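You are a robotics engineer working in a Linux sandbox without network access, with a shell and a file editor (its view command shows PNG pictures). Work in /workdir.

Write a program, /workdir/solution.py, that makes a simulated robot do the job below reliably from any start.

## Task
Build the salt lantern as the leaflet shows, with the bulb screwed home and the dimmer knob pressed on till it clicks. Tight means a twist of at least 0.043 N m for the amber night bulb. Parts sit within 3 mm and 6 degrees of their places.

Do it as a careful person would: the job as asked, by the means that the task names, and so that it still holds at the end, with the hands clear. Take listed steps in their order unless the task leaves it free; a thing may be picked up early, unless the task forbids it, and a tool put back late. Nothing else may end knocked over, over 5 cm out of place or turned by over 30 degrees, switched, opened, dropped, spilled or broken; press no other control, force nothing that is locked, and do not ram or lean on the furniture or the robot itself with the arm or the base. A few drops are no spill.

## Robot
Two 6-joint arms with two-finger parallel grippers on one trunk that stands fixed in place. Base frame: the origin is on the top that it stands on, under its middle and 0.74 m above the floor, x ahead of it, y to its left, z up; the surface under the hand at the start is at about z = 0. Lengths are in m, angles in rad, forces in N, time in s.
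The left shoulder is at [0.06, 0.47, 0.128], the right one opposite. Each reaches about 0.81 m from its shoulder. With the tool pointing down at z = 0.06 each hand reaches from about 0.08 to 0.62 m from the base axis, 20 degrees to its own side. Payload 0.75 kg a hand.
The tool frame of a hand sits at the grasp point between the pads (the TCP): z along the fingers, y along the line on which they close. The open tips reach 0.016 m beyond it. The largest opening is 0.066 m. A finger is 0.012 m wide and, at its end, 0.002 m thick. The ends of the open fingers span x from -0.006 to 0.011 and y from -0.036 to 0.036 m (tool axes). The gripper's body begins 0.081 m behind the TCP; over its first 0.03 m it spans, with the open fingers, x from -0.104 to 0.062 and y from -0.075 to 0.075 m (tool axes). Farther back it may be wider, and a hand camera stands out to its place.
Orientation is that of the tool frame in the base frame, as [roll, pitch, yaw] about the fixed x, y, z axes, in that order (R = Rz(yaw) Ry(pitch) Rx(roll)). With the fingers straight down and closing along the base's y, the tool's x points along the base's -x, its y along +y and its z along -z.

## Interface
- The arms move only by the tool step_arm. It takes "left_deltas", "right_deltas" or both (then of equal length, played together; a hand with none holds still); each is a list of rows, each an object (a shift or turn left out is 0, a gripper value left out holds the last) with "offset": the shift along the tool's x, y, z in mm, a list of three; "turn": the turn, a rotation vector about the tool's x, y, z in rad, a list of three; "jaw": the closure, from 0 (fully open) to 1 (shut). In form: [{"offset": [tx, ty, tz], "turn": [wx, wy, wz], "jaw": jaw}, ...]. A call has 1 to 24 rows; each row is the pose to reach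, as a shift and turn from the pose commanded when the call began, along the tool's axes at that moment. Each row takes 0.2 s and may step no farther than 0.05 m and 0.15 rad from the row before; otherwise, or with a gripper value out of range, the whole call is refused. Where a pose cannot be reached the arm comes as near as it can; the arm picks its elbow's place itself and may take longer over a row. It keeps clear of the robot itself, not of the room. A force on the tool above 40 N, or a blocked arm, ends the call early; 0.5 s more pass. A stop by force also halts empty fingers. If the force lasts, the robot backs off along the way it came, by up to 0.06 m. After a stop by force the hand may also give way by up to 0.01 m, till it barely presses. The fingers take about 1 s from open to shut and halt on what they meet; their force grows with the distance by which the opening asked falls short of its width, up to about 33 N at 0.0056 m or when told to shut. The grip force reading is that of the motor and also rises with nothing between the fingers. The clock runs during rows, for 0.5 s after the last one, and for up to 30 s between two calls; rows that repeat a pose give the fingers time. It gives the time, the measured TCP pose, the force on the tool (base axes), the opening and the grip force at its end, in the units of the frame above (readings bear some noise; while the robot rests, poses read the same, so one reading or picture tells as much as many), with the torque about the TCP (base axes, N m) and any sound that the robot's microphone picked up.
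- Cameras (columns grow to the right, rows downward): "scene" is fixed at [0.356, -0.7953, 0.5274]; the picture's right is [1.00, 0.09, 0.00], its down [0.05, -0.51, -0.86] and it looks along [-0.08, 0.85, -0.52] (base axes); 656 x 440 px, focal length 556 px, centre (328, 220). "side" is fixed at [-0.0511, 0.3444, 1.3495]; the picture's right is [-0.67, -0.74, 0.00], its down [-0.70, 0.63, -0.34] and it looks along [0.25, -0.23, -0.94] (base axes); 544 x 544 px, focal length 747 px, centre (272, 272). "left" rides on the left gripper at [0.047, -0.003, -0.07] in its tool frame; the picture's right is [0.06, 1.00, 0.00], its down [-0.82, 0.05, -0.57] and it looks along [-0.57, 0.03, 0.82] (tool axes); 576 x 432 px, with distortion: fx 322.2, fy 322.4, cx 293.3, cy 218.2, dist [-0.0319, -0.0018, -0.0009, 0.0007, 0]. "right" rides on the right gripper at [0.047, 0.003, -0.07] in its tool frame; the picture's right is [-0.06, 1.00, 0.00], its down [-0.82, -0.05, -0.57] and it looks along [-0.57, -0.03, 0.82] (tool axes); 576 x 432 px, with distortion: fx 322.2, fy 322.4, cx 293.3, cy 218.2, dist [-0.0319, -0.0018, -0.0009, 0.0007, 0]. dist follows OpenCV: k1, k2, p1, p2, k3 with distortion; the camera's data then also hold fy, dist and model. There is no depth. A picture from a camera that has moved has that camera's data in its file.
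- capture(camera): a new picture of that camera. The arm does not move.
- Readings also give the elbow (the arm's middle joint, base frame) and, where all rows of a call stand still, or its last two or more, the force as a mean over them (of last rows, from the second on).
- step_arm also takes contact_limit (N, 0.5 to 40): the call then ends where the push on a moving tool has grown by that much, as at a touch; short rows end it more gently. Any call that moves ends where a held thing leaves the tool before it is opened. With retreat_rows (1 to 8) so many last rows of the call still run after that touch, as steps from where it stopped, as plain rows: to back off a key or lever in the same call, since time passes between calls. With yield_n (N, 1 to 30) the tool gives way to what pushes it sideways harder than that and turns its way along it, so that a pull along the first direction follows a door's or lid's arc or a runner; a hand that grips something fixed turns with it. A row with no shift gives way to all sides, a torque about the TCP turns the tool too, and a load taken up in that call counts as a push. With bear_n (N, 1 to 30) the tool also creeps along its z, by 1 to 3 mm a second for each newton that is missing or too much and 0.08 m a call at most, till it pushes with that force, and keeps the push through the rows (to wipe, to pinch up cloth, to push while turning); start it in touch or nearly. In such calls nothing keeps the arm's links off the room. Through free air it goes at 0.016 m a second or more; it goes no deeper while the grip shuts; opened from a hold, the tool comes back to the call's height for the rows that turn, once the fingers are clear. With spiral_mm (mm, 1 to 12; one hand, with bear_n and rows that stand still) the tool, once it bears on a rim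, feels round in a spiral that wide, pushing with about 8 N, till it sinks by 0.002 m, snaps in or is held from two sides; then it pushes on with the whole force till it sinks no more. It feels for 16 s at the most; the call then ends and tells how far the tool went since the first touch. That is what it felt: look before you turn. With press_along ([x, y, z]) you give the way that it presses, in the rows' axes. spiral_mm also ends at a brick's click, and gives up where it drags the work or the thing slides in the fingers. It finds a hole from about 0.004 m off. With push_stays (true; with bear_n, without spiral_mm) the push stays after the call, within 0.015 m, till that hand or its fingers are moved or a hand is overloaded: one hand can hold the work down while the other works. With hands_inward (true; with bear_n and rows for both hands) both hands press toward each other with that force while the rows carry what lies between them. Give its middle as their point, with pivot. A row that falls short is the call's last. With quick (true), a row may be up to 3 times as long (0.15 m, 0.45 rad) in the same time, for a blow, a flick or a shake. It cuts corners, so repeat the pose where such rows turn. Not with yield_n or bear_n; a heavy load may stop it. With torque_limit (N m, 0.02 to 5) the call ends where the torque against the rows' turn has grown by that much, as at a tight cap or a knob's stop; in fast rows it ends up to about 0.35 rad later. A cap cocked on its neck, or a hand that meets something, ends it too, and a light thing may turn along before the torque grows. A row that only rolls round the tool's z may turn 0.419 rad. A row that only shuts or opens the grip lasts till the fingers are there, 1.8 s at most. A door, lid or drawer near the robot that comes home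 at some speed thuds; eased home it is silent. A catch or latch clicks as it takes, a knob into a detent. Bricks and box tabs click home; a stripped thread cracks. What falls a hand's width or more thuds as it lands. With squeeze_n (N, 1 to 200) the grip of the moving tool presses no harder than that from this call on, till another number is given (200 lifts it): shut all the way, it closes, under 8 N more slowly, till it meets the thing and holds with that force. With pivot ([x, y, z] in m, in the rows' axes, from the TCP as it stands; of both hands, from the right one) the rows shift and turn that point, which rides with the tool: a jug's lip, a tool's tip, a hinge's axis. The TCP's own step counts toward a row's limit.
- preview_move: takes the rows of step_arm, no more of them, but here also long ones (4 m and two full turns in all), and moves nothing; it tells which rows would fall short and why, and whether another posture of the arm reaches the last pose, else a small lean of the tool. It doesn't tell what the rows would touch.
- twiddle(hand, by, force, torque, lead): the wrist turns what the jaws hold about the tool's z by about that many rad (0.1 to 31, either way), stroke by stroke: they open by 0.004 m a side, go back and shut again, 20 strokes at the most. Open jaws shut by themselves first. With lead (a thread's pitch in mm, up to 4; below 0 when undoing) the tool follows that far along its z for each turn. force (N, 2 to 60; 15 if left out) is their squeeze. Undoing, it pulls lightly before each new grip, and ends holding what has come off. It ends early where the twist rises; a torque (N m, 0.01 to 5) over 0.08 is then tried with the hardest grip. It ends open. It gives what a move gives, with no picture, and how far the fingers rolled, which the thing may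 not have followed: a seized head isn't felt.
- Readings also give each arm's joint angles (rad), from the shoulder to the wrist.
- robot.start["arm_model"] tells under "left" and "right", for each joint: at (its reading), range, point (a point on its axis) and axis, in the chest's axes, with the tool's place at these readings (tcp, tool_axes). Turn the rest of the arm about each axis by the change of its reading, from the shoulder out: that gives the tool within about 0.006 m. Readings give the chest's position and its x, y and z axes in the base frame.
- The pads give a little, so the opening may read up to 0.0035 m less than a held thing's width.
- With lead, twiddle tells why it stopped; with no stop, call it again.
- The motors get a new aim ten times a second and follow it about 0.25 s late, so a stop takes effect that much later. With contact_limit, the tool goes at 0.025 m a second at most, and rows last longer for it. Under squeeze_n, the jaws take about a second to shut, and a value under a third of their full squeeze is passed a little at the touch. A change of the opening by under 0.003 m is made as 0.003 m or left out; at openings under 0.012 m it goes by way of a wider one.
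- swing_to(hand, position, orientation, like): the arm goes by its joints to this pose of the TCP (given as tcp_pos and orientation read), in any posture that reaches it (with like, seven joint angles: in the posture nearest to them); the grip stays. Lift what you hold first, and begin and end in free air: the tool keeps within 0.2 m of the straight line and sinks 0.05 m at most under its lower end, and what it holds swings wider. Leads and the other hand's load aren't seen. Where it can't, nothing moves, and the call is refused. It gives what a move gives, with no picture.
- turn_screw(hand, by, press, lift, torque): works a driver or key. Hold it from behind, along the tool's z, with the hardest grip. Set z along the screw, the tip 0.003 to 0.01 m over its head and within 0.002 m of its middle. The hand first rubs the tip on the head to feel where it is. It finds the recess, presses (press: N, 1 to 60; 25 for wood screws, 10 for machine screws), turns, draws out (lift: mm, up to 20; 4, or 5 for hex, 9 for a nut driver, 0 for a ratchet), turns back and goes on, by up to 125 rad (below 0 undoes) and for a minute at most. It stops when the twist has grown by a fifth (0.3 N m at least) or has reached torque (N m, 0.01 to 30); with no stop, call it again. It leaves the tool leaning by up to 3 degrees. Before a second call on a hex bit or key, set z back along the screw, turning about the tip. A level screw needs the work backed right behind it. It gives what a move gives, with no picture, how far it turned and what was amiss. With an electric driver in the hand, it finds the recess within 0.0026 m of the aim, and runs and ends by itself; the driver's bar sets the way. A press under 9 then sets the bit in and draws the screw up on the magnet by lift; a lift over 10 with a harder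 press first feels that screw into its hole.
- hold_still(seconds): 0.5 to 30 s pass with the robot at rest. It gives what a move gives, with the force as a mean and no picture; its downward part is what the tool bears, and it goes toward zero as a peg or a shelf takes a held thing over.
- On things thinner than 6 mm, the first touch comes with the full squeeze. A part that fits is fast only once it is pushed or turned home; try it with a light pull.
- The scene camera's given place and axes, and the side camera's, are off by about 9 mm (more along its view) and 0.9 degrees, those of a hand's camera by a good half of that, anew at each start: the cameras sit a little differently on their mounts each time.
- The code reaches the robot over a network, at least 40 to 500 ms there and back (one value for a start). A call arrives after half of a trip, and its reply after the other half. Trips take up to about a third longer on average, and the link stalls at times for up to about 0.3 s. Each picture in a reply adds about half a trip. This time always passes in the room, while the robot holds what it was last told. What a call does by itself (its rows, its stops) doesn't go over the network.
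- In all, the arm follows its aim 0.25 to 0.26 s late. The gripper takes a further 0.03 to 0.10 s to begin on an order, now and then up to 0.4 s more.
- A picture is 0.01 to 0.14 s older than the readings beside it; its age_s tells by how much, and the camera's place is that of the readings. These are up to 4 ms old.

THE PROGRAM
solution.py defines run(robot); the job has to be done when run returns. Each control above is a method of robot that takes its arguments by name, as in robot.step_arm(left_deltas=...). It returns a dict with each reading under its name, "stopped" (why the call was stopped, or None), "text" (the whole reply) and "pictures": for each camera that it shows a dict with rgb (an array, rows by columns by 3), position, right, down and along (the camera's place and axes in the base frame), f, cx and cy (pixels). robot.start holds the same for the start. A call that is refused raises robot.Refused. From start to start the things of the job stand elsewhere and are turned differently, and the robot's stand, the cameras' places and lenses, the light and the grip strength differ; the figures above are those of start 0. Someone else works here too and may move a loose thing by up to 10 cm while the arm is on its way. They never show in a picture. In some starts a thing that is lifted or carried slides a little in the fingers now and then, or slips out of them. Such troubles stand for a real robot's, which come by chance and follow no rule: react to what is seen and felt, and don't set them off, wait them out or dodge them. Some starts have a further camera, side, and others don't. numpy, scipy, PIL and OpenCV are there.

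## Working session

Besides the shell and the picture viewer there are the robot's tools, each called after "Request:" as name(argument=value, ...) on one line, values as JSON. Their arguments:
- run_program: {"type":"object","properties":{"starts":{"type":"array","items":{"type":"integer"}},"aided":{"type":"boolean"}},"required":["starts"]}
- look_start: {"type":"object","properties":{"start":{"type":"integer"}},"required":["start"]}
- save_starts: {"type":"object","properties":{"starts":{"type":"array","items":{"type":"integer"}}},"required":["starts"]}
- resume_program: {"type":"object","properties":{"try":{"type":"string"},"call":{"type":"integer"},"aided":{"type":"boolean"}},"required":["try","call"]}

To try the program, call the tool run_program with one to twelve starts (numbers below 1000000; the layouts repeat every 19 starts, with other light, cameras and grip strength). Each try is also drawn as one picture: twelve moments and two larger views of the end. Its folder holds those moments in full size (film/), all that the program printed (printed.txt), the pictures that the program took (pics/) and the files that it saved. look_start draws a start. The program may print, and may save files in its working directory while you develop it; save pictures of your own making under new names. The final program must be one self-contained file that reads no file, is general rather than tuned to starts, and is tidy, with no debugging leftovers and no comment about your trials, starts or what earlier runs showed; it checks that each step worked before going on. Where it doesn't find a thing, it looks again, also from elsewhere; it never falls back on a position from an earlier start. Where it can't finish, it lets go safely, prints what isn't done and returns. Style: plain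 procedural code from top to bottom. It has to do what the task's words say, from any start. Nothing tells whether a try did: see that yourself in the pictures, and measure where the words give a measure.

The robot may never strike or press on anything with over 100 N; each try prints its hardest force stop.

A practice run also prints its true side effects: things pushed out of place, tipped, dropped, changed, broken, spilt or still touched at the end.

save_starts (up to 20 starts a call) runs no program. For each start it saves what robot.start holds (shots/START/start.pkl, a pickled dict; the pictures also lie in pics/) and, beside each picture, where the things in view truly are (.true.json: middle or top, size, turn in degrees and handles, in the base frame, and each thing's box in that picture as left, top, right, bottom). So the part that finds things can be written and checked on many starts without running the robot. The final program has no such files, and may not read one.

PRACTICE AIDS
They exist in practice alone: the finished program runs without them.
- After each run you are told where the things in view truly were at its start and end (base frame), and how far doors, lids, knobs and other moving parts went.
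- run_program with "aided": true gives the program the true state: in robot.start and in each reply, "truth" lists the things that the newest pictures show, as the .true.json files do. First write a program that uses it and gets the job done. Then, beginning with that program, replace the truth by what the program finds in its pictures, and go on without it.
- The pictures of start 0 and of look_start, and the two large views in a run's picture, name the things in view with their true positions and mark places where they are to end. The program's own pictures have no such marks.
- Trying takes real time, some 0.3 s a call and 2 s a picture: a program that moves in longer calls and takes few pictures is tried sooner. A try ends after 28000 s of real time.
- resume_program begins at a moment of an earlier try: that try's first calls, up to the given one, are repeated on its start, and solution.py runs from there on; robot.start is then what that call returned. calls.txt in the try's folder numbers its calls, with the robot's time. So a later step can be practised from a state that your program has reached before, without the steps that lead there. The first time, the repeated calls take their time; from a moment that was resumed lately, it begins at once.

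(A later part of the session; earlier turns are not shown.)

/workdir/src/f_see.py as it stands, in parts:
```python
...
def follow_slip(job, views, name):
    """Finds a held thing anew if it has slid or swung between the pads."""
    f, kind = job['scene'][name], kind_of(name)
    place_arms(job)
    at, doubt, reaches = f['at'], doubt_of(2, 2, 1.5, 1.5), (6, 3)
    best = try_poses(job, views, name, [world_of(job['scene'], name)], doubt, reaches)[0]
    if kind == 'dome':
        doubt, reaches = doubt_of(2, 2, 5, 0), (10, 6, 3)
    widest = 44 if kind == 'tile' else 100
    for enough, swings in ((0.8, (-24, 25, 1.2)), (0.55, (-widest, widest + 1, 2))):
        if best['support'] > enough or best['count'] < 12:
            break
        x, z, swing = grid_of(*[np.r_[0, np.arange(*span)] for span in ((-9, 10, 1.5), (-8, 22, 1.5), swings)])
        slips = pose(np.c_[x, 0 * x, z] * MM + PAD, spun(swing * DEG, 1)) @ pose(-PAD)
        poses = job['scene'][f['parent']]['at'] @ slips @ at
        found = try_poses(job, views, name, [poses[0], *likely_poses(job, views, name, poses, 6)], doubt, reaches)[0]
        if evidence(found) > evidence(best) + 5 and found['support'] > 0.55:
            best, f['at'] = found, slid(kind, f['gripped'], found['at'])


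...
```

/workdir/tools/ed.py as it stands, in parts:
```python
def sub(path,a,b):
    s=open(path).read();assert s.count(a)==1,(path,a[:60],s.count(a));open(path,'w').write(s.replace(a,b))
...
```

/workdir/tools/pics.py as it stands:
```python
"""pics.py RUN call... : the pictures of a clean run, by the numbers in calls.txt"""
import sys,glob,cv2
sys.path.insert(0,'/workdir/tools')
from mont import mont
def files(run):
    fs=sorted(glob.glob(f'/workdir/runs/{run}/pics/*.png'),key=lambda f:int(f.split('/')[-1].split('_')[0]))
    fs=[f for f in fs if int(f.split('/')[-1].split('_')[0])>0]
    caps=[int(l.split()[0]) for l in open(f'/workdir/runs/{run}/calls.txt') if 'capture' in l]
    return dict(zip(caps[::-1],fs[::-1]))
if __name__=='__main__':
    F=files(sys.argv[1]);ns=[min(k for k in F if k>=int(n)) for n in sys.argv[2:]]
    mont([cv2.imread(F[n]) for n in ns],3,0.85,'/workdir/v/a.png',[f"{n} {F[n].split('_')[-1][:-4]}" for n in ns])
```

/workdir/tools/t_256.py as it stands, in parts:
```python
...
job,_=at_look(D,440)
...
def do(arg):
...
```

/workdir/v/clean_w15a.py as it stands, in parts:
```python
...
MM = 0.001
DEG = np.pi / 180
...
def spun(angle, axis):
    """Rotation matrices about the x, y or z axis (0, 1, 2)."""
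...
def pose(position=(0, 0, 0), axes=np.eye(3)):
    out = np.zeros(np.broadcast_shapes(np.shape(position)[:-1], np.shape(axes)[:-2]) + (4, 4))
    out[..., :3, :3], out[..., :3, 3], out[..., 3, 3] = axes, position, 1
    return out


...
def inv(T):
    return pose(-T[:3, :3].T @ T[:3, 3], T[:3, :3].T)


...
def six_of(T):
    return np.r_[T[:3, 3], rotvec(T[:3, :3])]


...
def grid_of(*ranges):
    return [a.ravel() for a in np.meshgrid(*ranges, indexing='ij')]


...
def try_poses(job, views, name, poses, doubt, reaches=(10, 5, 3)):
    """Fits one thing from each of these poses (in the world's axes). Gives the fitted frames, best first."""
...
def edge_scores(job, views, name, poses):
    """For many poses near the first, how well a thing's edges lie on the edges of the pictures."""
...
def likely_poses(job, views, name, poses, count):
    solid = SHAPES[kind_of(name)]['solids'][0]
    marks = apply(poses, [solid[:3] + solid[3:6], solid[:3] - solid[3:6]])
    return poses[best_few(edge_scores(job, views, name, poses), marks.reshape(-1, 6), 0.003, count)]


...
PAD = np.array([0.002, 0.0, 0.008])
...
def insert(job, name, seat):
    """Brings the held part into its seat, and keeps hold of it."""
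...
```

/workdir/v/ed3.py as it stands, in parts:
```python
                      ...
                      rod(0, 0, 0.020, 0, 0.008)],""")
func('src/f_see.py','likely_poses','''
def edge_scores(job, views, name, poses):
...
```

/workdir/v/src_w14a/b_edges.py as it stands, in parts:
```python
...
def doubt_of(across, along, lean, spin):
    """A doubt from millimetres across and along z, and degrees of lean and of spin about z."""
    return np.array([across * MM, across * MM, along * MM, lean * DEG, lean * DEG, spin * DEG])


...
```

View /workdir/v/a.png

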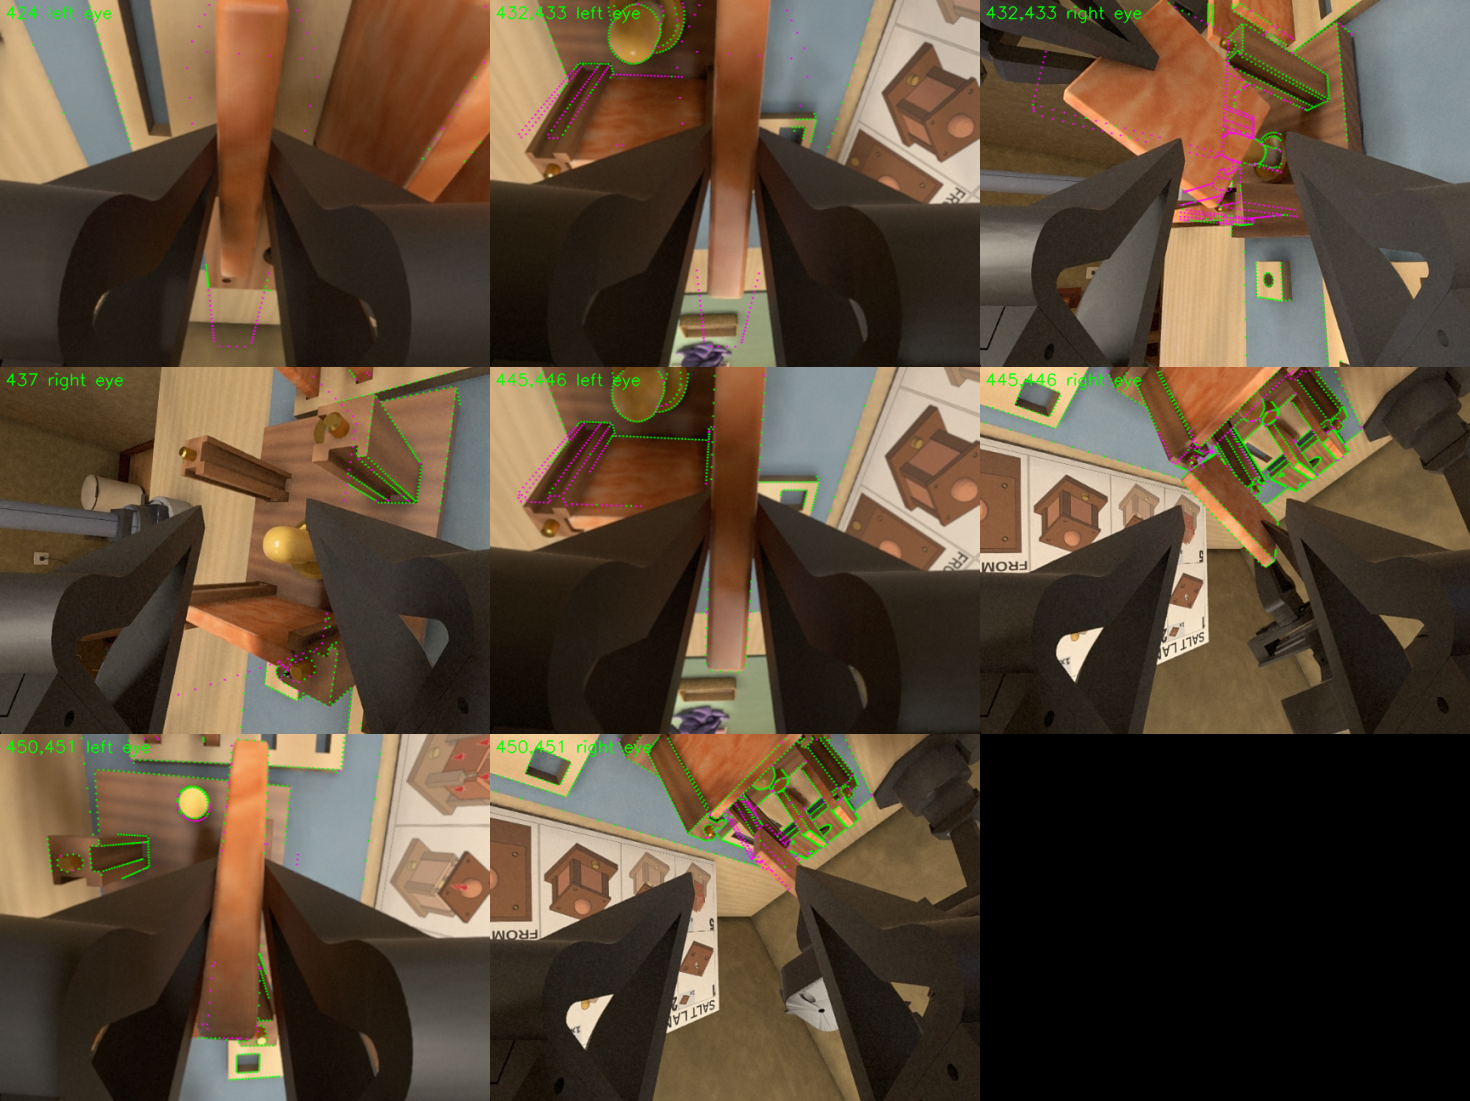

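```bash
cd /workdir; cat runs/0{39,44,48,50}_*/printed.txt | grep -v "lantern is built" | sort | uniq -c | sort -rn; sed -n 60,135p runs/050_start251/calls.txt | awk '{printf "%s %s %s | ", $1,$2,substr($4,1,5)}'; echo; sed -n 60,135p runs/048_start244/calls.txt | awk '{printf "%s %s %s | ", $1,$2,substr($4,1,5)}'; echo; cat runs/048_start244/printed.txt; sed -n 1,45p runs/051_start251/log.txt | cut -c1-150
```

```text
     10 Setback: the tile seems to lie where the hands cannot take it.
      8 Setback: the dome does not go in.
      6 Setback: the knob is out of reach.
      4 Setback: what lies there does not look like the tile.
      4 Setback: the tile is not seen in the hand.
      4 Setback: the bulb is not screwed home.
      3 Setback: the reflector slipped out of the fingers.
      3 Setback: the post slipped out of the fingers.
      3 Setback: the post cannot be handed over.
      3 Setback: the dome slipped out of the fingers.
      2 Setback: the roof slipped out of the fingers.
      2 Setback: the reflector is not where it was.
      2 Setback: the post seems to lie where the hands cannot take it.
      2 Setback: the post cannot be brought over its place.
      2 Setback: the fingers did not get hold of the knob.
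      2 Setback: the dome is not where it was.
      2 Setback: the bulb seems to lie where the hands cannot take it.
      2 Setback: a part that was built in is not seen in its place.
      1 Setback: there is no way to the knob.
      1 Setback: the tile slipped out of the fingers.
      1 Setback: the tile is turned otherwise than it seemed.
      1 Setback: the tile does not go in.
      1 Setback: the post is not home.
      1 Setback: the knob slipped out of the fingers.
      1 Setback: the knob is not where it was.
      1 Setback: the fingers did not get hold of the post.
      1 Setback: the fingers did not get hold of the bulb.
      1 Setback: the bulb is not where it was.
      1 Setback: another part lay in the way of the bulb.
      1 Not done: tile, tile, tile, roof, dome.
      1 Not done: tile, tile, roof, dome.
      1 Not done: post, tile, tile, tile, roof, dome.
      1 Not done: dome.
      1 A post has left its place.
60 154.6 step_ | 61 154.9 captu | 62 155.2 captu | 63 157.8 step_ | 64 158.1 captu | 65 158.4 captu | 66 160.8 step_ | 67 163.7 step_ | 68 163.9 captu | 69 164.2 captu | 70 171.4 step_ | 71 176.9 step_ | 72 178.4 step_ | 73 180.0 step_ | 74 182.7 step_ | 75 184.2 swing | 76 185.6 step_ | 77 186.9 swing | 78 189.7 step_ | 79 190.8 step_ | 80 191.8 step_ | 81 192.7 step_ | 82 193.9 swing | 83 196.5 step_ | 84 197.6 step_ | 85 198.7 step_ | 86 199.8 step_ | 87 201.1 swing | 88 203.6 step_ | 89 204.7 step_ | 90 205.7 step_ | 91 206.9 swing | 92 212.5 step_ | 93 218.5 step_ | 94 219.7 swing | 95 225.2 step_ | 96 229.2 step_ | 97 231.1 step_ | 98 236.6 step_ | 99 236.8 captu | 100 239.0 step_ | 101 240.1 step_ | 102 241.2 step_ | 103 242.4 step_ | 104 243.5 step_ | 105 244.7 step_ | 106 246.2 step_ | 107 248.3 step_ | 108 250.5 step_ | 109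 252.6 step_ | 110 255.2 step_ | 111 261.3 step_ | 112 262.2 step_ | 113 264.1 step_ | 114 269.1 step_ | 115 269.3 captu | 116 271.5 step_ | 117 271.8 captu | 118 274.5 step_ | 119 276.4 step_ | 120 277.7 step_ | 121 280.2 step_ | 122 280.5 captu | 123 286.6 step_ | 124 289.9 step_ | 125 296.6 step_ | 126 297.8 step_ | 127 300.3 step_ | 128 300.5 captu | 129 300.9 captu | 130 304.9 step_ | 131 305.1 captu | 132 305.4 captu | 133 308.0 step_ | 134 310.1 step_ | 135 310.4 captu | 
60 135.9 step_ | 61 138.3 step_ | 62 138.4 captu | 63 138.6 captu | 64 153.7 step_ | 65 157.1 step_ | 66 158.7 step_ | 67 160.3 step_ | 68 160.5 captu | 69 162.7 step_ | 70 163.7 step_ | 71 164.7 step_ | 72 165.8 step_ | 73 166.8 step_ | 74 167.8 step_ | 75 169.2 step_ | 76 171.3 step_ | 77 173.3 step_ | 78 175.3 step_ | 79 177.3 step_ | 80 179.8 step_ | 81 181.7 step_ | 82 187.1 step_ | 83 187.9 step_ | 84 188.0 captu | 85 190.2 step_ | 86 190.3 captu | 87 193.1 step_ | 88 194.5 step_ | 89 195.8 step_ | 90 198.2 step_ | 91 198.3 captu | 92 204.1 step_ | 93 204.9 step_ | 94 212.0 step_ | 95 213.2 step_ | 96 214.3 step_ | 97 216.5 step_ | 98 216.6 captu | 99 216.8 captu | 100 220.8 step_ | 101 220.9 captu | 102 221.1 captu | 103 223.1 step_ | 104 225.1 step_ | 105 225.2 captu | 106 225.4 captu | 107 227.4 step_ | 108 229.8 step_ | 109 229.9 captu | 110 230.2 captu | 111 236.1 step_ | 112 237.1 step_ | 113 244.8 step_ | 114 244.9 captu | 115 249.4 step_ | 116 253.4 step_ | 117 253.5 captu | 118 257.8 step_ | 119 258.0 captu | 120 261.4 step_ | 121 263.0 step_ | 122 264.2 step_ | 123 266.6 step_ | 124 266.8 captu | 125 275.0 step_ | 126 277.0 step_ | 127 277.1 captu | 128 278.8 step_ | 129 284.5 step_ | 130 285.9 step_ | 131 286.1 captu | 132 288.4 step_ | 133 288.5 captu | 134 291.9 step_ | 135 293.7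 step_ | 
Setback: the knob is out of reach.
Setback: the knob is out of reach.
Setback: the knob is out of reach.
Setback: the knob is out of reach.
The lantern is built.
[17] FOUND dome [ 186.  -364.8    5.9] 1.00/84
[17] FOUND knob [ 414.7 -281.6    6. ] 0.98/57
[21] FOUND reflector [  82.8 -207.1    0.2] 0.94/119
[21] FOUND bulb [ 113.2 -163.5   14.3] 0.84/85
[36] MARK step 1 cpu 18.97 wall 70.92
[36] PICK knob right tilt -10 z 12
[39]    eye knob [ 0.4  0.   0.6 -0.5  0.3 -0. ] 0.91/68
[41]    eye knob [-0.  -0.3  0.3 -0.4  0.1 -0. ] 0.84/68
[44]    got [1.9 0.  1.5] F [ 0.3 -0.1  5.9] gap 24.4
[46]    look  off  slip [ 0.8  0.1 -1.9  0.1  0.7  0. ] 0.97/40
[46] MARK knob held cpu 19.91 wall 85.43
[52]    carry off [ 0.4 -0.4 -3.  -0.3 -0.  -0.1] F [2.1 4.6 0.8] gap 24.4
[53]    carry off [-0.7  0.1 -1.  -0.   0.1 -0.2] F [-1.7 -5.8 -1.1] gap 24.4
[55]    look  off [-0.3  1.7 -1.3  8.6 -2.1 -0.2] slip [ 1.6  0.1 -1.5  0.  -8.2  0. ] 0.81/70
[56]    carry off [-0.1 -0.5 -0.8 -0.2 -0.2 -0. ] F [-2.9 -6.8 -1.6] gap 24.4
[57]    carry off [-1.  -0.1  0.5  0.2  0.1 -0. ] F [-2.8 -6.8 -1.3] gap 24.4
[59]    look  off [-0.9 -0.4  0.8 -0.1  0.2  0. ] slip [ 1.8 -0.  -1.8  0.  -8.   0. ] 0.73/71
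[60]    carry off [ 0.   0.2  1.1 -0.   0.   0.2] F [-0.3 -0.9  3.2] gap 24.4
[62]    look  off [-0.   0.5  0.5 -0.1 -0.2  0.1] slip [ 1.6  0.  -1.4  0.3 -7.9  0. ] 0.83/72
[62] ENTER knob True 3.50
[63]    carry off [-0.   0.4  2.8  0.4  0.2  0.1] F [1.4 4.6 5.6] gap 24.4
[65]    look  off [-0.1  0.1  3.3 -0.7  0.7  0.1] slip [ 1.7  0.  -1.7  0.1 -6.7  0. ] 0.75/72
[65] MARK knob in cpu 25.58 wall 134.52
[69] BUILT knob 0 [-0.6 -0.6  1.7 -1.6  0.6 -0. ] 0.82/126
[69] MARK step 2 cpu 25.90 wall 140.32
[75] SAYS step_arm None heard: snap
[76]    eye knob [ 0.3 -0.2 -0.3 -0.2 -0.2 -0. ] 0.84/45
[80] MARK step 3 cpu 27.34 wall 156.41
[80] PICK reflector right tilt 0 z 11
[83]    eye reflector [ 0.6 -0.1 -0.1 -0.4  0.2  0. ] 0.95/125
[85]    eye reflector [ 0.   0.3  0.2  0.6 -0.6  0. ] 0.94/116
[88]    got [0.1 0.  0.6] F [ 0.2 -0.4  7.5] gap 50.8
[90]    look  off  slip [-0.1 -0.  -0.1  0.3  0.2 -0.1] 0.95/107
[90] MARK reflector held cpu 28.28 wall 171.60
[95]    carry off [ 0.6 -0.5 -0.4  0.  -0.1  0.1] F [-2.2 -4.  -0.7] gap 50.5
[96]    carry off [-0.3  0.6 -1.2  0.1  0.1 -0. ] F [-1.5 -4.4 -1.3] gap 50.5
[98]    look  off [ 0.2  0.5 -0.9 -0.2  0.4 -0.3] slip [-0.1 -0.  -0.3  0.4  0.6  0.1] 0.86/180
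[99]    carry off [ 0.2 -0.4 -1.1  0.1  0.1 -0.4] F [-1.9 -4.5 -0.8] gap 50.5
[101]    look  off [ 0.1 -0.3 -1.1 -0.   0.2 -0.3] slip [-0.1 -0.  -0.2  0.4  0.6  0. ] 0.91/154
[101] ENTER reflector True 9.06
[102]    carry off [ 0.4  0.7 -0.1  0.   0.1 -0.2] F [-0.7  1.3  0.1] gap 50.5
[103]    carry off [ 0.   0.2  1.5 -0.   0.  -0.2] F [-0.6  0.1  8.4] gap 50.5
[105]    look  off [ 0.2  0.3  1.5 -0.1 -0.1 -0.2] slip [-0.1  0.1 -0.1  0.5  0.5 -0. ] 0.91/142
[105] MARK reflector in cpu 30.45 wall 204.89
[109] BUILT reflector 0 [0.2 0.3 0.4 0.1 0.  0. ] 0.89/187
```

```bash
cd /workdir; ls runs/*/log.pkl | awk -F/ '{print $2}' | tr '\n' ' '; nproc; cat dev/common.py dev/lay.py dev/full.py; ls dev
```

```text
003_start2 004_start0 004_start2 004_start4 005_start4 007_start4 008_start1 008_start4 009_start0 009_start1 010_start1 011_start1 012_start0 012_start1 013_start0 014_start0 015_start0 015_start1 015_start2 016_start1 017_start1 018_start0 018_start1 018_start2 019_start0 019_start3 019_start5 020_start6 020_start7 020_start8 020_start9 021_start10 021_start11 021_start12 021_start13 021_start14 022_start29 022_start30 022_start31 022_start32 022_start33 022_start34 022_start35 022_start36 022_start37 022_start38 022_start39 022_start40 023_start29 023_start30 023_start31 023_start33 023_start34 023_start35 023_start36 023_start41 023_start42 023_start43 024_start19 024_start20 024_start21 024_start25 024_start26 024_start27 024_start28 024_start29 024_start30 024_start32 024_start36 024_start37 025_start20 026_start20 027_start20 028_start20 029_start20 030_start20 031_start20 032_start20 033_start100 033_start101 033_start102 033_start103 033_start104 033_start105 033_start106 033_start107 033_start108 033_start109 033_start110 033_start111 034_start111 035_start111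 036_start109 037_start112 037_start113 037_start114 037_start115 037_start116 037_start117 037_start118 037_start119 037_start120 037_start121 037_start122 037_start128 038_start117 040_start212 040_start213 040_start214 040_start215 040_start216 040_start217 040_start218 040_start219 040_start220 040_start221 040_start222 040_start223 041_start219 042_start219 043_start219 045_start228 045_start234 046_start234 047_start234 049_start242 049_start244 051_start251 051_start256 2
def state(job,hand):
    r=job['reply']
    return f"F {np.array(r.get(hand+'_mean force',r[hand+'_force']))} gap {job[hand]['gap']*1e3:.1f}"
def tilt_of(G): return np.degrees(np.arctan2(np.hypot(G[0,2],G[1,2]),-G[2,2]))*np.sign(G[2,0])
def slip_of(f): return six_of(pose(-PAD)@f['at']@inv(f['gripped'])@pose(PAD))*SIX
def wrapped(fn):
    old=globals()[fn.__name__]
    return lambda *a,**kw:fn(old,*a,**kw)
def spy(fn): globals()[fn.__name__]=wrapped(fn);return globals()[fn.__name__]
@spy
def look(old,job,*hands):
    v=old(job,*hands);name=load_of(job,hands[0])
    if job['located']: DEV['log'].pop()
    if name:
        f=job['scene'][name];log('   look  off',off_seat(job,name,DEV['aimed'])*SIX if 'aimed' in DEV and len(hands)>1 else '','slip',slip_of(f),f"{f['support']:.2f}/{f['count']}")
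    return v
@spy
def carry(old,job,name,poses,*a,**kw):
    r=old(job,name,poses,*a,**kw);DEV['aimed']=poses[-1]
    log('   carry off',off_seat(job,name,poses[-1])*SIX,state(job,job['scene'][name]['parent']));return r
@spy
def enter(old,job,name,seat,toward,aside):
    ok=old(job,name,seat,toward,aside);log('ENTER',name,ok,depth_in(job,name,seat)*1e3);return ok
@spy
def pick_up(old,job,name,hand,hold):
    log('PICK',name,hand,f'tilt {tilt_of(hold):.0f} z {apply(hold,PAD)[2]*1e3:.0f}');old(job,name,hand,hold)
    log('   got',six_of(job['scene'][name]['at']@hold)[:3]*1e3,state(job,hand))
@spy
def eye_up(old,job,name,*hands):
    a=world_of(job['scene'],name)
    try: return old(job,name,*hands)
    finally:
        f=job['scene'][name];d=six_of(inv(a)@world_of(job['scene'],name))*SIX
        if name!='plinth' or f['support']<.72: log('   eye',name,d,f"{f['support']:.2f}/{f['count']}")
@spy
def insert(old,job,name,seat):
    mark(job,name+' held');old(job,name,seat);mark(job,name+' in')
@spy
def bear_down(old,job,hand,*a):
    r=old(job,hand,*a);log('   press',state(job,hand));return r
@spy
def do_step(old,job,step):
    DEV['steps']=DEV.get('steps',0)+1;mark(job,f"step {DEV['steps']}");before=set(job['built'].values())
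    if step==DEV.get('stop'): raise SystemExit
    try: old(job,step)
    except Setback as e: log('SETBACK',step,e);raise
    for (kind,k),n in job['built'].items():
        if n not in before: f=job['scene'][n];log('BUILT',n,k,min((six_of(inv(s)@f['at'])*SIX for s in seats_of(kind,k)[0]),key=lambda d:abs(d[5])),f"{f['support']:.2f}/{f['count']}")
def go_on(job,limit=4):
    n=0
    while whats_left(job) and n<limit:
        try: do_step(job,whats_left(job)[0]);n=0
        except Setback as e: print('Setback:',e);n+=1
@spy
def set_aside(old,job,name):
    log('ASIDE',name)
    try: old(job,name)
    except Setback as e: log('SETBACK aside',e);raise
@spy
def tighten_bulb(old,job):
    try: old(job)
    finally: log('   bulb',np.array(off_home(job,'bulb',seats_of('bulb')[0][0]))*(1e3,1e3,1/DEG));say_truth('bulb')
@spy
def note_part(old,job,name,f):
    old(job,name,f);log('FOUND',name,world_of(job['scene'],name)[:3,3]*1e3,f"{f['support']:.2f}/{f['count']}")
def lay_tile(job,x,y,yaw,level=0.0):
    """practice only: takes the next tile and lets it topple so that its middle ends near x,y"""
    name=held_part(job) or take_part(job,'tile');hand=job['scene'][name]['parent'];best=None
    for extra in np.arange(0,360,15)*DEG:
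      for tip in (18*DEG,-18*DEG):
        at=flat(x,y,level+0.008,yaw*DEG+extra)@shift(-0.05*np.sign(tip))@turn(y=tip)
        tool=at@inv(job['scene'][name]['at']);q=joints_to(job,hand,tool)
        c=strain_of(q)+strain_of(joints_to(job,hand,tool@shift(z=-0.06)))+0.3*abs(wrap(extra,np.pi))
        if clearances(job,hand,q,fixed_obstacles(job,hand,name),hand_balls(0.04))[0]<0.01: continue
        if best is None or c<best[0]: best=(c,tool)
    demand(best is not None and np.isfinite(best[0]),'cannot lay');tool=best[1];log('lay',hand,best[0])
    travel(job,hand,joints_to(job,hand,shift(z=0.03)@tool));slide(job,hand,tool,0.005)
    forget(job,name);job['last seen'][name]=flat(x,y,0.0);draw_back(job,hand,0.03,0.07);lift(job,hand,0.06)
    return name,hand
def true_tile(job,c,hand):
    job['robot'].capture(camera=hand);a=list(DEV['truth']);job['robot'].capture(camera='scene')
    t=min([t for t in a+DEV['truth'] if 'tile' in t['name'] and t['centre'][2]<0.045] or [None],key=lambda t:t and np.linalg.norm(np.array(t['centre'])[:2]-c[:2]))
    log('TILE',t and (np.array(t['centre'])*1e3,t['yaw'],t['tilt']));return t

def snap(job,label):
    job['robot'].capture(camera='scene')
    log('   SNAP',label,[(np.round(np.array(t['centre'])*1e3).astype(int).tolist(),t['yaw'],t['tilt']) for t in DEV['truth'] if 'tile' in t['name'] and abs(t['centre'][2]-.056)>.0015],*[(apply(true_tool(job,h),TIP)*1e3,state(job,h)) for h in HANDS if true_tool(job,h)[2,3]<0.14])
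@spy
def plan_raising(old,job,name):
    c,k,g=old(job,name);side=edges_of(world_of(job['scene'],name))[k][0]
    log('PLAN tile at',apply(world_of(job['scene'],name),(0,0,.05))*1e3,'cost',c,side[:3,3]*1e3,yaw_of(side)/DEG,'->',g is not None and (g[:3,3]*1e3,round(yaw_of(g)/DEG)));snap(job,'plan');return c,k,g
@spy
def come_to_edge(old,job,name,k,hand,gap,hold):
    r=old(job,name,k,hand,gap,hold);log('EDGE',hand,gap,six_of(inv(levelled(r[0])@hold)@true_tool(job,hand))*SIX);return r
@spy
def tip_up(old,job,name,k):
    DEV['tipping']=1
    try: return old(job,name,k)
    finally: DEV['tipping']=0;snap(job,'tipped')
@spy
def tipping(old,side,across,roll,tilt):
    DEV['tilt']=(roll/DEG,tilt/DEG);return old(side,across,roll,tilt)
@spy
def send(old,job,hand,aims,*a,**kw):
    r=old(job,hand,aims,*a,**kw)
    if DEV.get('tipping') and true_tool(job,hand)[2,3]<0.14: snap(job,f"send {len(aims)} {r} {np.round(DEV['tilt'])}")
    return r
@spy
def check_built(old,job):
    m=missed_parts(job)
    old(job)
    if m: log('CHECKED',m,[(n in job['built'].values(),round(job['scene'][n]['support'],2),job['scene'][n]['count']) for n in m])
common.py
d1.py
drop.py
e1.py
e10.py
e11.py
e12.py
e2.py
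e3.py
e4.py
e5.py
e6.py
e7.py
e8.py
e9.py
full.py
harness.py
lay.py
res.py
```

```bash
cd /workdir; cp -r src v/src_w15a; python3 - <<'E'
import sys;sys.path.insert(0,'tools')
from ed import sub
sub('src/f_see.py',"""    for enough, swings in ((0.8, (-24, 25, 1.2)), (0.55, (-widest, widest + 1, 2))):
        if best['support'] > enough or best['count'] < 12:
            break
        x, z, swing = grid_of(*[np.r_[0, np.arange(*span)] for span in ((-9, 10, 1.5), (-8, 22, 1.5), swings)])
""","""    for enough, *spans in ((0.8, (-9, 10, 1.5), (-8, 22, 1.5), (-24, 25, 1.2)),
                           (0.6, (-15, 16, 1.5), (-8, 42, 1.5), (-widest, widest + 1, 2))):
        if best['support'] > enough or best['count'] < 12:
            break
        x, z, swing = grid_of(*[np.r_[0, np.arange(*span)] for span in spans])
""")
E
python3 tools/t_256.py 424 432,433 437 445,446 450,451 456,457;python3 tools/t_256.py 432,433
```

```text
tile 2 {('knob', 0): 'knob', ('reflector', 0): 'reflector', ('bulb', 0): 'bulb', ('post', 3): 'post 1', ('post', 0): 'post 3', ('post', 1): 'post 0', ('post', 2): 'post 2', ('tile', 1): 'tile 3'} [  11.3    0.    64.4 -122.  -122.    10.7]
[ 0.2  1.2 -1.1 -0.1 -0.1 -0.4]
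424 [True] 0.11/57 True slip [ 0. -0.  0.  0.  0.  0.] 1.6s
432,433 [True, True] 0.98/139 False slip [ -8.1  -0.   27.9   0.3 -26.5   0.3] 2.4s
437 [True] 0.15/39 True slip [ -8.1  -0.   27.9   0.3 -26.5   0.3] 1.1s
445,446 [True, True] 0.92/140 False slip [ -9.8   0.   27.1  -0.1 -32.2  -0.2] 0.4s
450,451 [True, True] 0.58/142 False slip [-23.1   0.2  15.6  -0.5 -70.8   0. ] 2.2s
456,457 [True, True] 0.84/61 False slip [ -24.3   -0.    -7.    -0.6 -113.6   -0. ] 2.0s
tile 2 {('knob', 0): 'knob', ('reflector', 0): 'reflector', ('bulb', 0): 'bulb', ('post', 3): 'post 1', ('post', 0): 'post 3', ('post', 1): 'post 0', ('post', 2): 'post 2', ('tile', 1): 'tile 3'} [  11.3    0.    64.4 -122.  -122.    10.7]
[ 0.2  1.2 -1.1 -0.1 -0.1 -0.4]
432,433 [True, True] 0.98/139 False slip [ -8.1  -0.   27.9   0.3 -26.5   0.3] 2.5s
```

```bash
cd /workdir; python3 tools/t_256.py 424 432,433 445,446 450,451 456,457 >/dev/null
```

```text
(no output)
```

View /workdir/v/a.png

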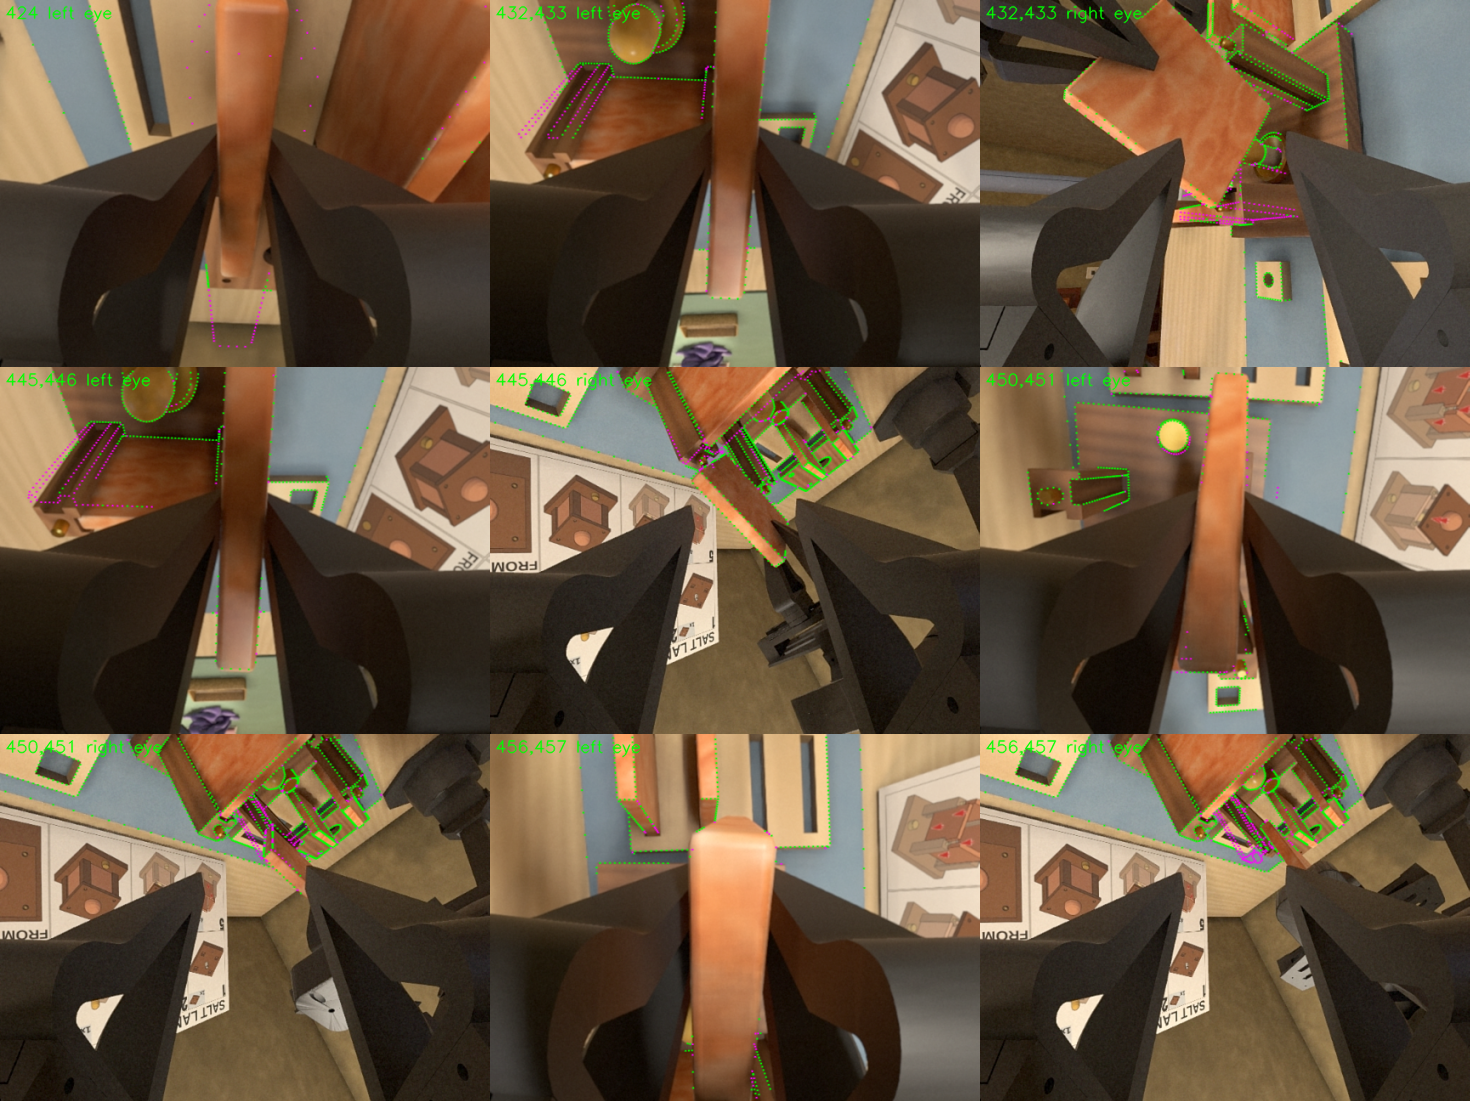

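```bash
cd /workdir; cat > tools/t_256c.py <<'E'
from t_256 import *
views=do('424');f=job['scene'][name];at=f['at'];H=job['scene']['left']['at']
def P(x,z,s): return H@pose(np.array([x,0,z])*MM+PAD,spun(s*DEG,1))@pose(-PAD)@at
for x,z,s in [(0,10,0),(0,15,0),(0,20,0),(0,24,0),(3,27,0),(0,27,-5),(0,27,5),(0,20,-10),(0,20,10),(-8,28,-26)]:
    r=try_poses(job,views,name,[P(x,z,s)],doubt_of(2,2,1.5,1.5),(6,3))[0]
    print(x,z,s,f"{r['support']:.2f}/{r['count']}",edge_scores(job,views,name,np.array([P(0,0,0),P(x,z,s)]))*100,edge_scores(job,views,name,np.array([P(x,z,s)]))*100,six_of(pose(-PAD)@r['at']@inv(at)@pose(PAD))*SIX)
x,z,s=grid_of(np.r_[0,np.arange(-15,16,1.5)],np.r_[0,np.arange(-8,42,1.5)],np.r_[0,np.arange(-44,45,2)])
poses=H@pose(np.c_[x,0*x,z]*MM+PAD,spun(s*DEG,1))@pose(-PAD)@at
L=likely_poses(job,views,name,poses,20)
for p in L:
    r=try_poses(job,views,name,[p],doubt_of(2,2,1.5,1.5),(6,3))[0]
    print(six_of(pose(-PAD)@inv(H)@p@inv(at)@pose(PAD))*SIX,f"{r['support']:.2f}/{r['count']}")
E
cd tools; python3 t_256c.py; cd ..; grep -n "def edge_score" -A22 src/b_edges.py; grep -n "def outline_of" -A30 src/b_edges.py;  grep -n "def in_sight" -A12 src/b_edges.py; grep -n "def best_few" -A14 src/*.py
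```

```text
tile 2 {('knob', 0): 'knob', ('reflector', 0): 'reflector', ('bulb', 0): 'bulb', ('post', 3): 'post 1', ('post', 0): 'post 3', ('post', 1): 'post 0', ('post', 2): 'post 2', ('tile', 1): 'tile 3'} [  11.3    0.    64.4 -122.  -122.    10.7]
[ 0.2  1.2 -1.1 -0.1 -0.1 -0.4]
424 [True] 0.11/57 True slip [ 0. -0.  0.  0.  0.  0.] 1.4s
0 10 0 0.14/56 [1.  1.5] [1.9] [ 0.2  0.4 10.8 -0.1  0.5 -0.4]
0 15 0 0.38/55 [1.  1.8] [1.9] [ 1.4 -0.  18.1 -0.4  0.8  0.3]
0 20 0 0.46/57 [ 1. 10.] [10.] [-0.3  0.1 21.3  0.1 -0.7  0.6]
0 24 0 0.71/56 [ 1.  13.4] [13.5] [ 1.  -0.  25.7  0.1 -0.9 -0.2]
3 27 0 0.77/47 [ 1.  14.9] [14.7] [ 2.7  0.  25.9 -0.  -0.3 -0.1]
0 27 -5 0.90/49 [ 1.  14.8] [19.4] [ 1.3  0.1 25.7 -0.1 -1.9 -0.1]
0 27 5 0.61/61 [ 1.  12.5] [13.] [-0.9 -0.1 27.4  0.2  2.5 -0.2]
0 20 -10 0.61/46 [1.  8.5] [14.9] [-2.1 -0.2 22.6 -0.1 -7.6  0.3]
0 20 10 0.60/63 [ 1.  11.6] [11.6] [ 0.  -0.  20.4  0.8  9.8 -0. ]
-8 28 -26 0.30/44 [1. 2.] [5.7] [ -9.2   0.   30.2   0.  -25.4   0.1]
[-13.5  -0.    1.    0.   18.   -0. ] 0.10/20
[-10.5  -0.   -0.5   0.   18.   -0. ] 0.28/18
[-7.5 -0.  -2.   0.  18.  -0. ] 0.22/18
[-4.5 -0.  -3.5  0.  18.  -0. ] 0.13/15
[-15.   0.  13.   0.  24.  -0.] 0.19/21
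[-10.5  -0.   10.    0.   24.   -0. ] 0.16/19
[-13.5  -0.   11.5   0.   24.   -0. ] 0.19/21
[-6. -0.  7.  0. 24. -0.] 0.19/16
[-1.5 -0.  -5.   0.  18.  -0. ] 0.29/14
[ 3.  0. -8.  0. 18. -0.] 0.11/9
[-1.5  0.   4.   0.  24.  -0. ] 0.12/16
[ 3.  0.  1.  0. 24. -0.] 0.23/13
[ 1.5 -0.   2.5  0.  24.  -0. ] 0.27/15
[ 7.5  0.  -2.   0.  24.  -0. ] 0.10/10
[ 9.   0.  -3.5  0.  24.  -0. ] 0.10/10
[ -9.  -0.  31.  -0. -12.   0.] 0.62/47
[12.  0. -5.  0. 24. -0.] 0.25/8
[13.5  0.  -6.5  0.  24.  -0. ] 0.14/7
[ -9.   -0.   35.5  -0.  -12.    0. ] 0.43/47
[ -9.  -0.  19.  -0. -14.   0.] 0.40/50
306:def edge_score(view, pixels, normals, slack):
307-    """The mean clearness of edges at the pixels, over the last axis of points."""
308-    maps = edge_maps(view, slack)
309-    bins = np.rint(np.arctan2(normals[..., 1], normals[..., 0]) / (np.pi / 8)).astype(int) % 8
310-    x = np.clip(pixels[..., 0] + 0.5, 0, maps.shape[2] - 1).astype(int)
311-    y = np.clip(pixels[..., 1] + 0.5, 0, maps.shape[1] - 1).astype(int)
312-    return maps[bins, y, x].mean(-1)
313-
314-
315-def best_few(scores, places, apart, count):
316-    """The indices of the highest scores whose places lie apart."""
317-    scores, picks = scores.astype(float), []
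318-    while len(picks) < count and np.isfinite(scores.max()):
319-        picks.append(int(scores.argmax()))
320-        scores[np.linalg.norm(places - places[picks[-1]], axis=1) < apart] = -np.inf
321-    return picks
322-
323-
324-def camera_guesses(scene, camera_name, view, span, roll, stray=0.0, count=5):
325-    """Moves of a camera that lay the scene's edges on those of its picture: turns by up to span pixels and roll,
326-    and shifts by the stray."""
327-    found = visible_edges(scene, camera_name, view)
328-    if not found:
61:def outline_of(form, eye):
62-    """The points and tangents of a shape's edges and contours that face an eye, in the shape's axes."""
63-    rows = form['edges']
64-    ray = unit(eye - rows[:, :3])
65-    a, b = (ray * rows[:, 6:9]).sum(1), (ray * rows[:, 9:12]).sum(1)
66-    low, high = np.minimum(a, b), np.maximum(a, b)
67-    out, grazed = rows[:, 6:9] + rows[:, 9:12], unit(np.cross(rows[:, 3:6], ray))
68-    bulge = np.where(low[:, None] > 0, unit(out), grazed * np.sign((grazed * out).sum(1))[:, None])
69-    keep = (high > 0.04) & ~((low > 0) & (low < 0.09))
70-    points, tangents = [(rows[:, :3] + form['rounding'] * (bulge - out))[keep]], [rows[keep, 3:6]]
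71-    for corners, step in form['turned']:
72-        ahead = corners.mean(0) - eye
73-        side = unit(np.cross(ahead, (0.31, 0.53, 0.79)))
74-        plane = (corners - eye) @ np.column_stack([side, unit(np.cross(ahead, side))])
75-        plane *= ahead @ ahead / np.maximum((corners - eye) @ ahead, 1e-6)[:, None]
76-        hull = cv2.convexHull(np.float32(plane / MM), returnPoints=False).ravel()
77-        hull = np.r_[hull, hull[0]]
78-        run = np.r_[0, np.cumsum(np.linalg.norm(np.diff(plane[hull], axis=0), axis=1))]
79-        at = np.linspace(0, run[-1], int(np.clip(run[-1] / step, 8, 200)), endpoint=False) + step / 3
80-        points.append(np.column_stack([np.interp(at, run, corners[hull, k]) for k in range(3)]))
81-        tangents.append(unit(np.diff(corners[hull], axis=0))[np.minimum(np.searchsorted(run, at), len(run) - 1) - 1])
82-    return np.vstack(points), np.vstack(tangents)
83-
84-
85-def hidden_by(solids, points, eye, grow):
86-    """Which of the lines from the points to the eye cross one of the solids."""
87-    if not len(solids) or not len(points):
88-        return np.zeros(len(points), bool)
89-    start = points[:, None, :] - solids[None, :, :3]
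90-    way = (eye - points)[:, None, :] + 1e-12
91-    half = np.maximum(solids[None, :, 3:6] + grow, 1e-5)
144:def in_sight(view, pixels, border=4):
145-    high, wide = view['blind'].shape
146-    x, y = np.rint(np.clip(pixels[..., 0], -9, 9999)).astype(int), np.rint(np.clip(pixels[..., 1], -9, 9999)).astype(int)
147-    inside = (x >= border) & (x < wide - border) & (y >= border) & (y < high - border)
148-    return inside & (view['blind'][np.clip(y, 0, high - 1), np.clip(x, 0, wide - 1)] == 0)
149-
150-
151-def sample(image, pixels):
152-    grid = pixels.astype(np.float32).reshape(len(pixels), -1, 2)
153-    values = cv2.remap(image, grid[..., 0], grid[..., 1], cv2.INTER_LINEAR, borderMode=cv2.BORDER_REPLICATE)
154-    return values.reshape(pixels.shape[:-1] + image.shape[2:])
155-
156-
src/b_edges.py:315:def best_few(scores, places, apart, count):
src/b_edges.py-316-    """The indices of the highest scores whose places lie apart."""
src/b_edges.py-317-    scores, picks = scores.astype(float), []
src/b_edges.py-318-    while len(picks) < count and np.isfinite(scores.max()):
src/b_edges.py-319-        picks.append(int(scores.argmax()))
src/b_edges.py-320-        scores[np.linalg.norm(places - places[picks[-1]], axis=1) < apart] = -np.inf
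src/b_edges.py-321-    return picks
src/b_edges.py-322-
src/b_edges.py-323-
src/b_edges.py-324-def camera_guesses(scene, camera_name, view, span, roll, stray=0.0, count=5):
src/b_edges.py-325-    """Moves of a camera that lay the scene's edges on those of its picture: turns by up to span pixels and roll,
src/b_edges.py-326-    and shifts by the stray."""
src/b_edges.py-327-    found = visible_edges(scene, camera_name, view)
src/b_edges.py-328-    if not found:
src/b_edges.py-329-        return np.eye(4)[None]
```

```bash
cd /workdir; sed -n 283,305p src/b_edges.py; grep -n "edge_score\b\|edge_score(\|edge_scores(\|likely_poses(\|edge_maps(" src/*.py
```

```text
def edge_maps(view, slack):
    """For eight directions, a picture of how clear an edge of that direction lies within slack pixels."""
    key = ('maps', slack)
    if key not in view:
        smooth = cv2.GaussianBlur(view['image'], (0, 0), 0.8)
        dx, dy = cv2.Sobel(smooth, cv2.CV_32F, 1, 0) / 8, cv2.Sobel(smooth, cv2.CV_32F, 0, 1) / 8
        xx, yy, xy = (dx * dx).sum(2), (dy * dy).sum(2), (dx * dy).sum(2)
        contrast = np.maximum(np.sqrt(xx + yy) - 1, 0) / (smooth.mean(2) + 40)
        clear = contrast ** 2 / (contrast ** 2 + 0.05 ** 2) * (view['blind'] == 0)
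        angle = 0.5 * np.arctan2(2 * xy, xx - yy)
        maps = []
        for k in range(8):
            layer = (clear * np.exp(-(wrap(angle - k * np.pi / 8, np.pi) / 0.3) ** 2)).astype(np.float32)
            layer = cv2.dilate(layer, np.ones((slack | 1, slack | 1), np.uint8))
            layer = cv2.GaussianBlur(layer, (0, 0), 0.4 * slack)
            layer -= cv2.blur(layer, (8 * slack + 15, 8 * slack + 15))
            layer[view['blind'] > 0] = 0
            maps.append(np.pad(layer[1:-1, 1:-1], 1))
        view[key] = np.array(maps)
    return view[key]


src/b_edges.py:284:def edge_maps(view, slack):
src/b_edges.py:306:def edge_score(view, pixels, normals, slack):
src/b_edges.py:308:    maps = edge_maps(view, slack)
src/b_edges.py:342:        scores += [edge_score(view, project(view, (points - offset) @ sway @ part), normals, 3)
src/b_edges.py:361:    maps = {level: edge_maps(from_above(view, camera, z + level, xs, ys), slack) for level in set(levels)}
src/f_see.py:27:            scores += edge_score(view, pixels, (beside - pixels)[..., ::-1] * (1, -1), 9)
src/f_see.py:174:def edge_scores(job, views, name, poses):
src/f_see.py:185:        scores += edge_score(view, pixels, way[..., ::-1] * (1, -1), 5)
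src/f_see.py:189:def likely_poses(job, views, name, poses, count):
src/f_see.py:192:    return poses[best_few(edge_scores(job, views, name, poses), marks.reshape(-1, 6), 0.003, count)]
src/f_see.py:211:        found = try_poses(job, views, name, [poses[0], *likely_poses(job, views, name, poses, 6)], doubt, reaches)[0]
src/f_see.py:222:    scores = np.array([edge_scores(job, views, 'dome', some) for some in poses])
src/g_find.py:114:    scores = edge_score(view, pixels, way[..., ::-1] * (1, -1), 5)
src/g_hunt.py:34:    scores = np.linalg.norm(way[:, 0], axis=1) * edge_score(view, pixels, way[..., ::-1] * (1, -1), 3)
src/g_hunt.py:43:    return edge_score(view, pixels[..., None, :], way[..., None, ::-1] * (1, -1), slack)
src/i_handle.py:20:    poses = likely_poses(job, views, name, pose(middle) @ flat(x, y, z, yaw) @ pose(-middle) @ at, 5)
```

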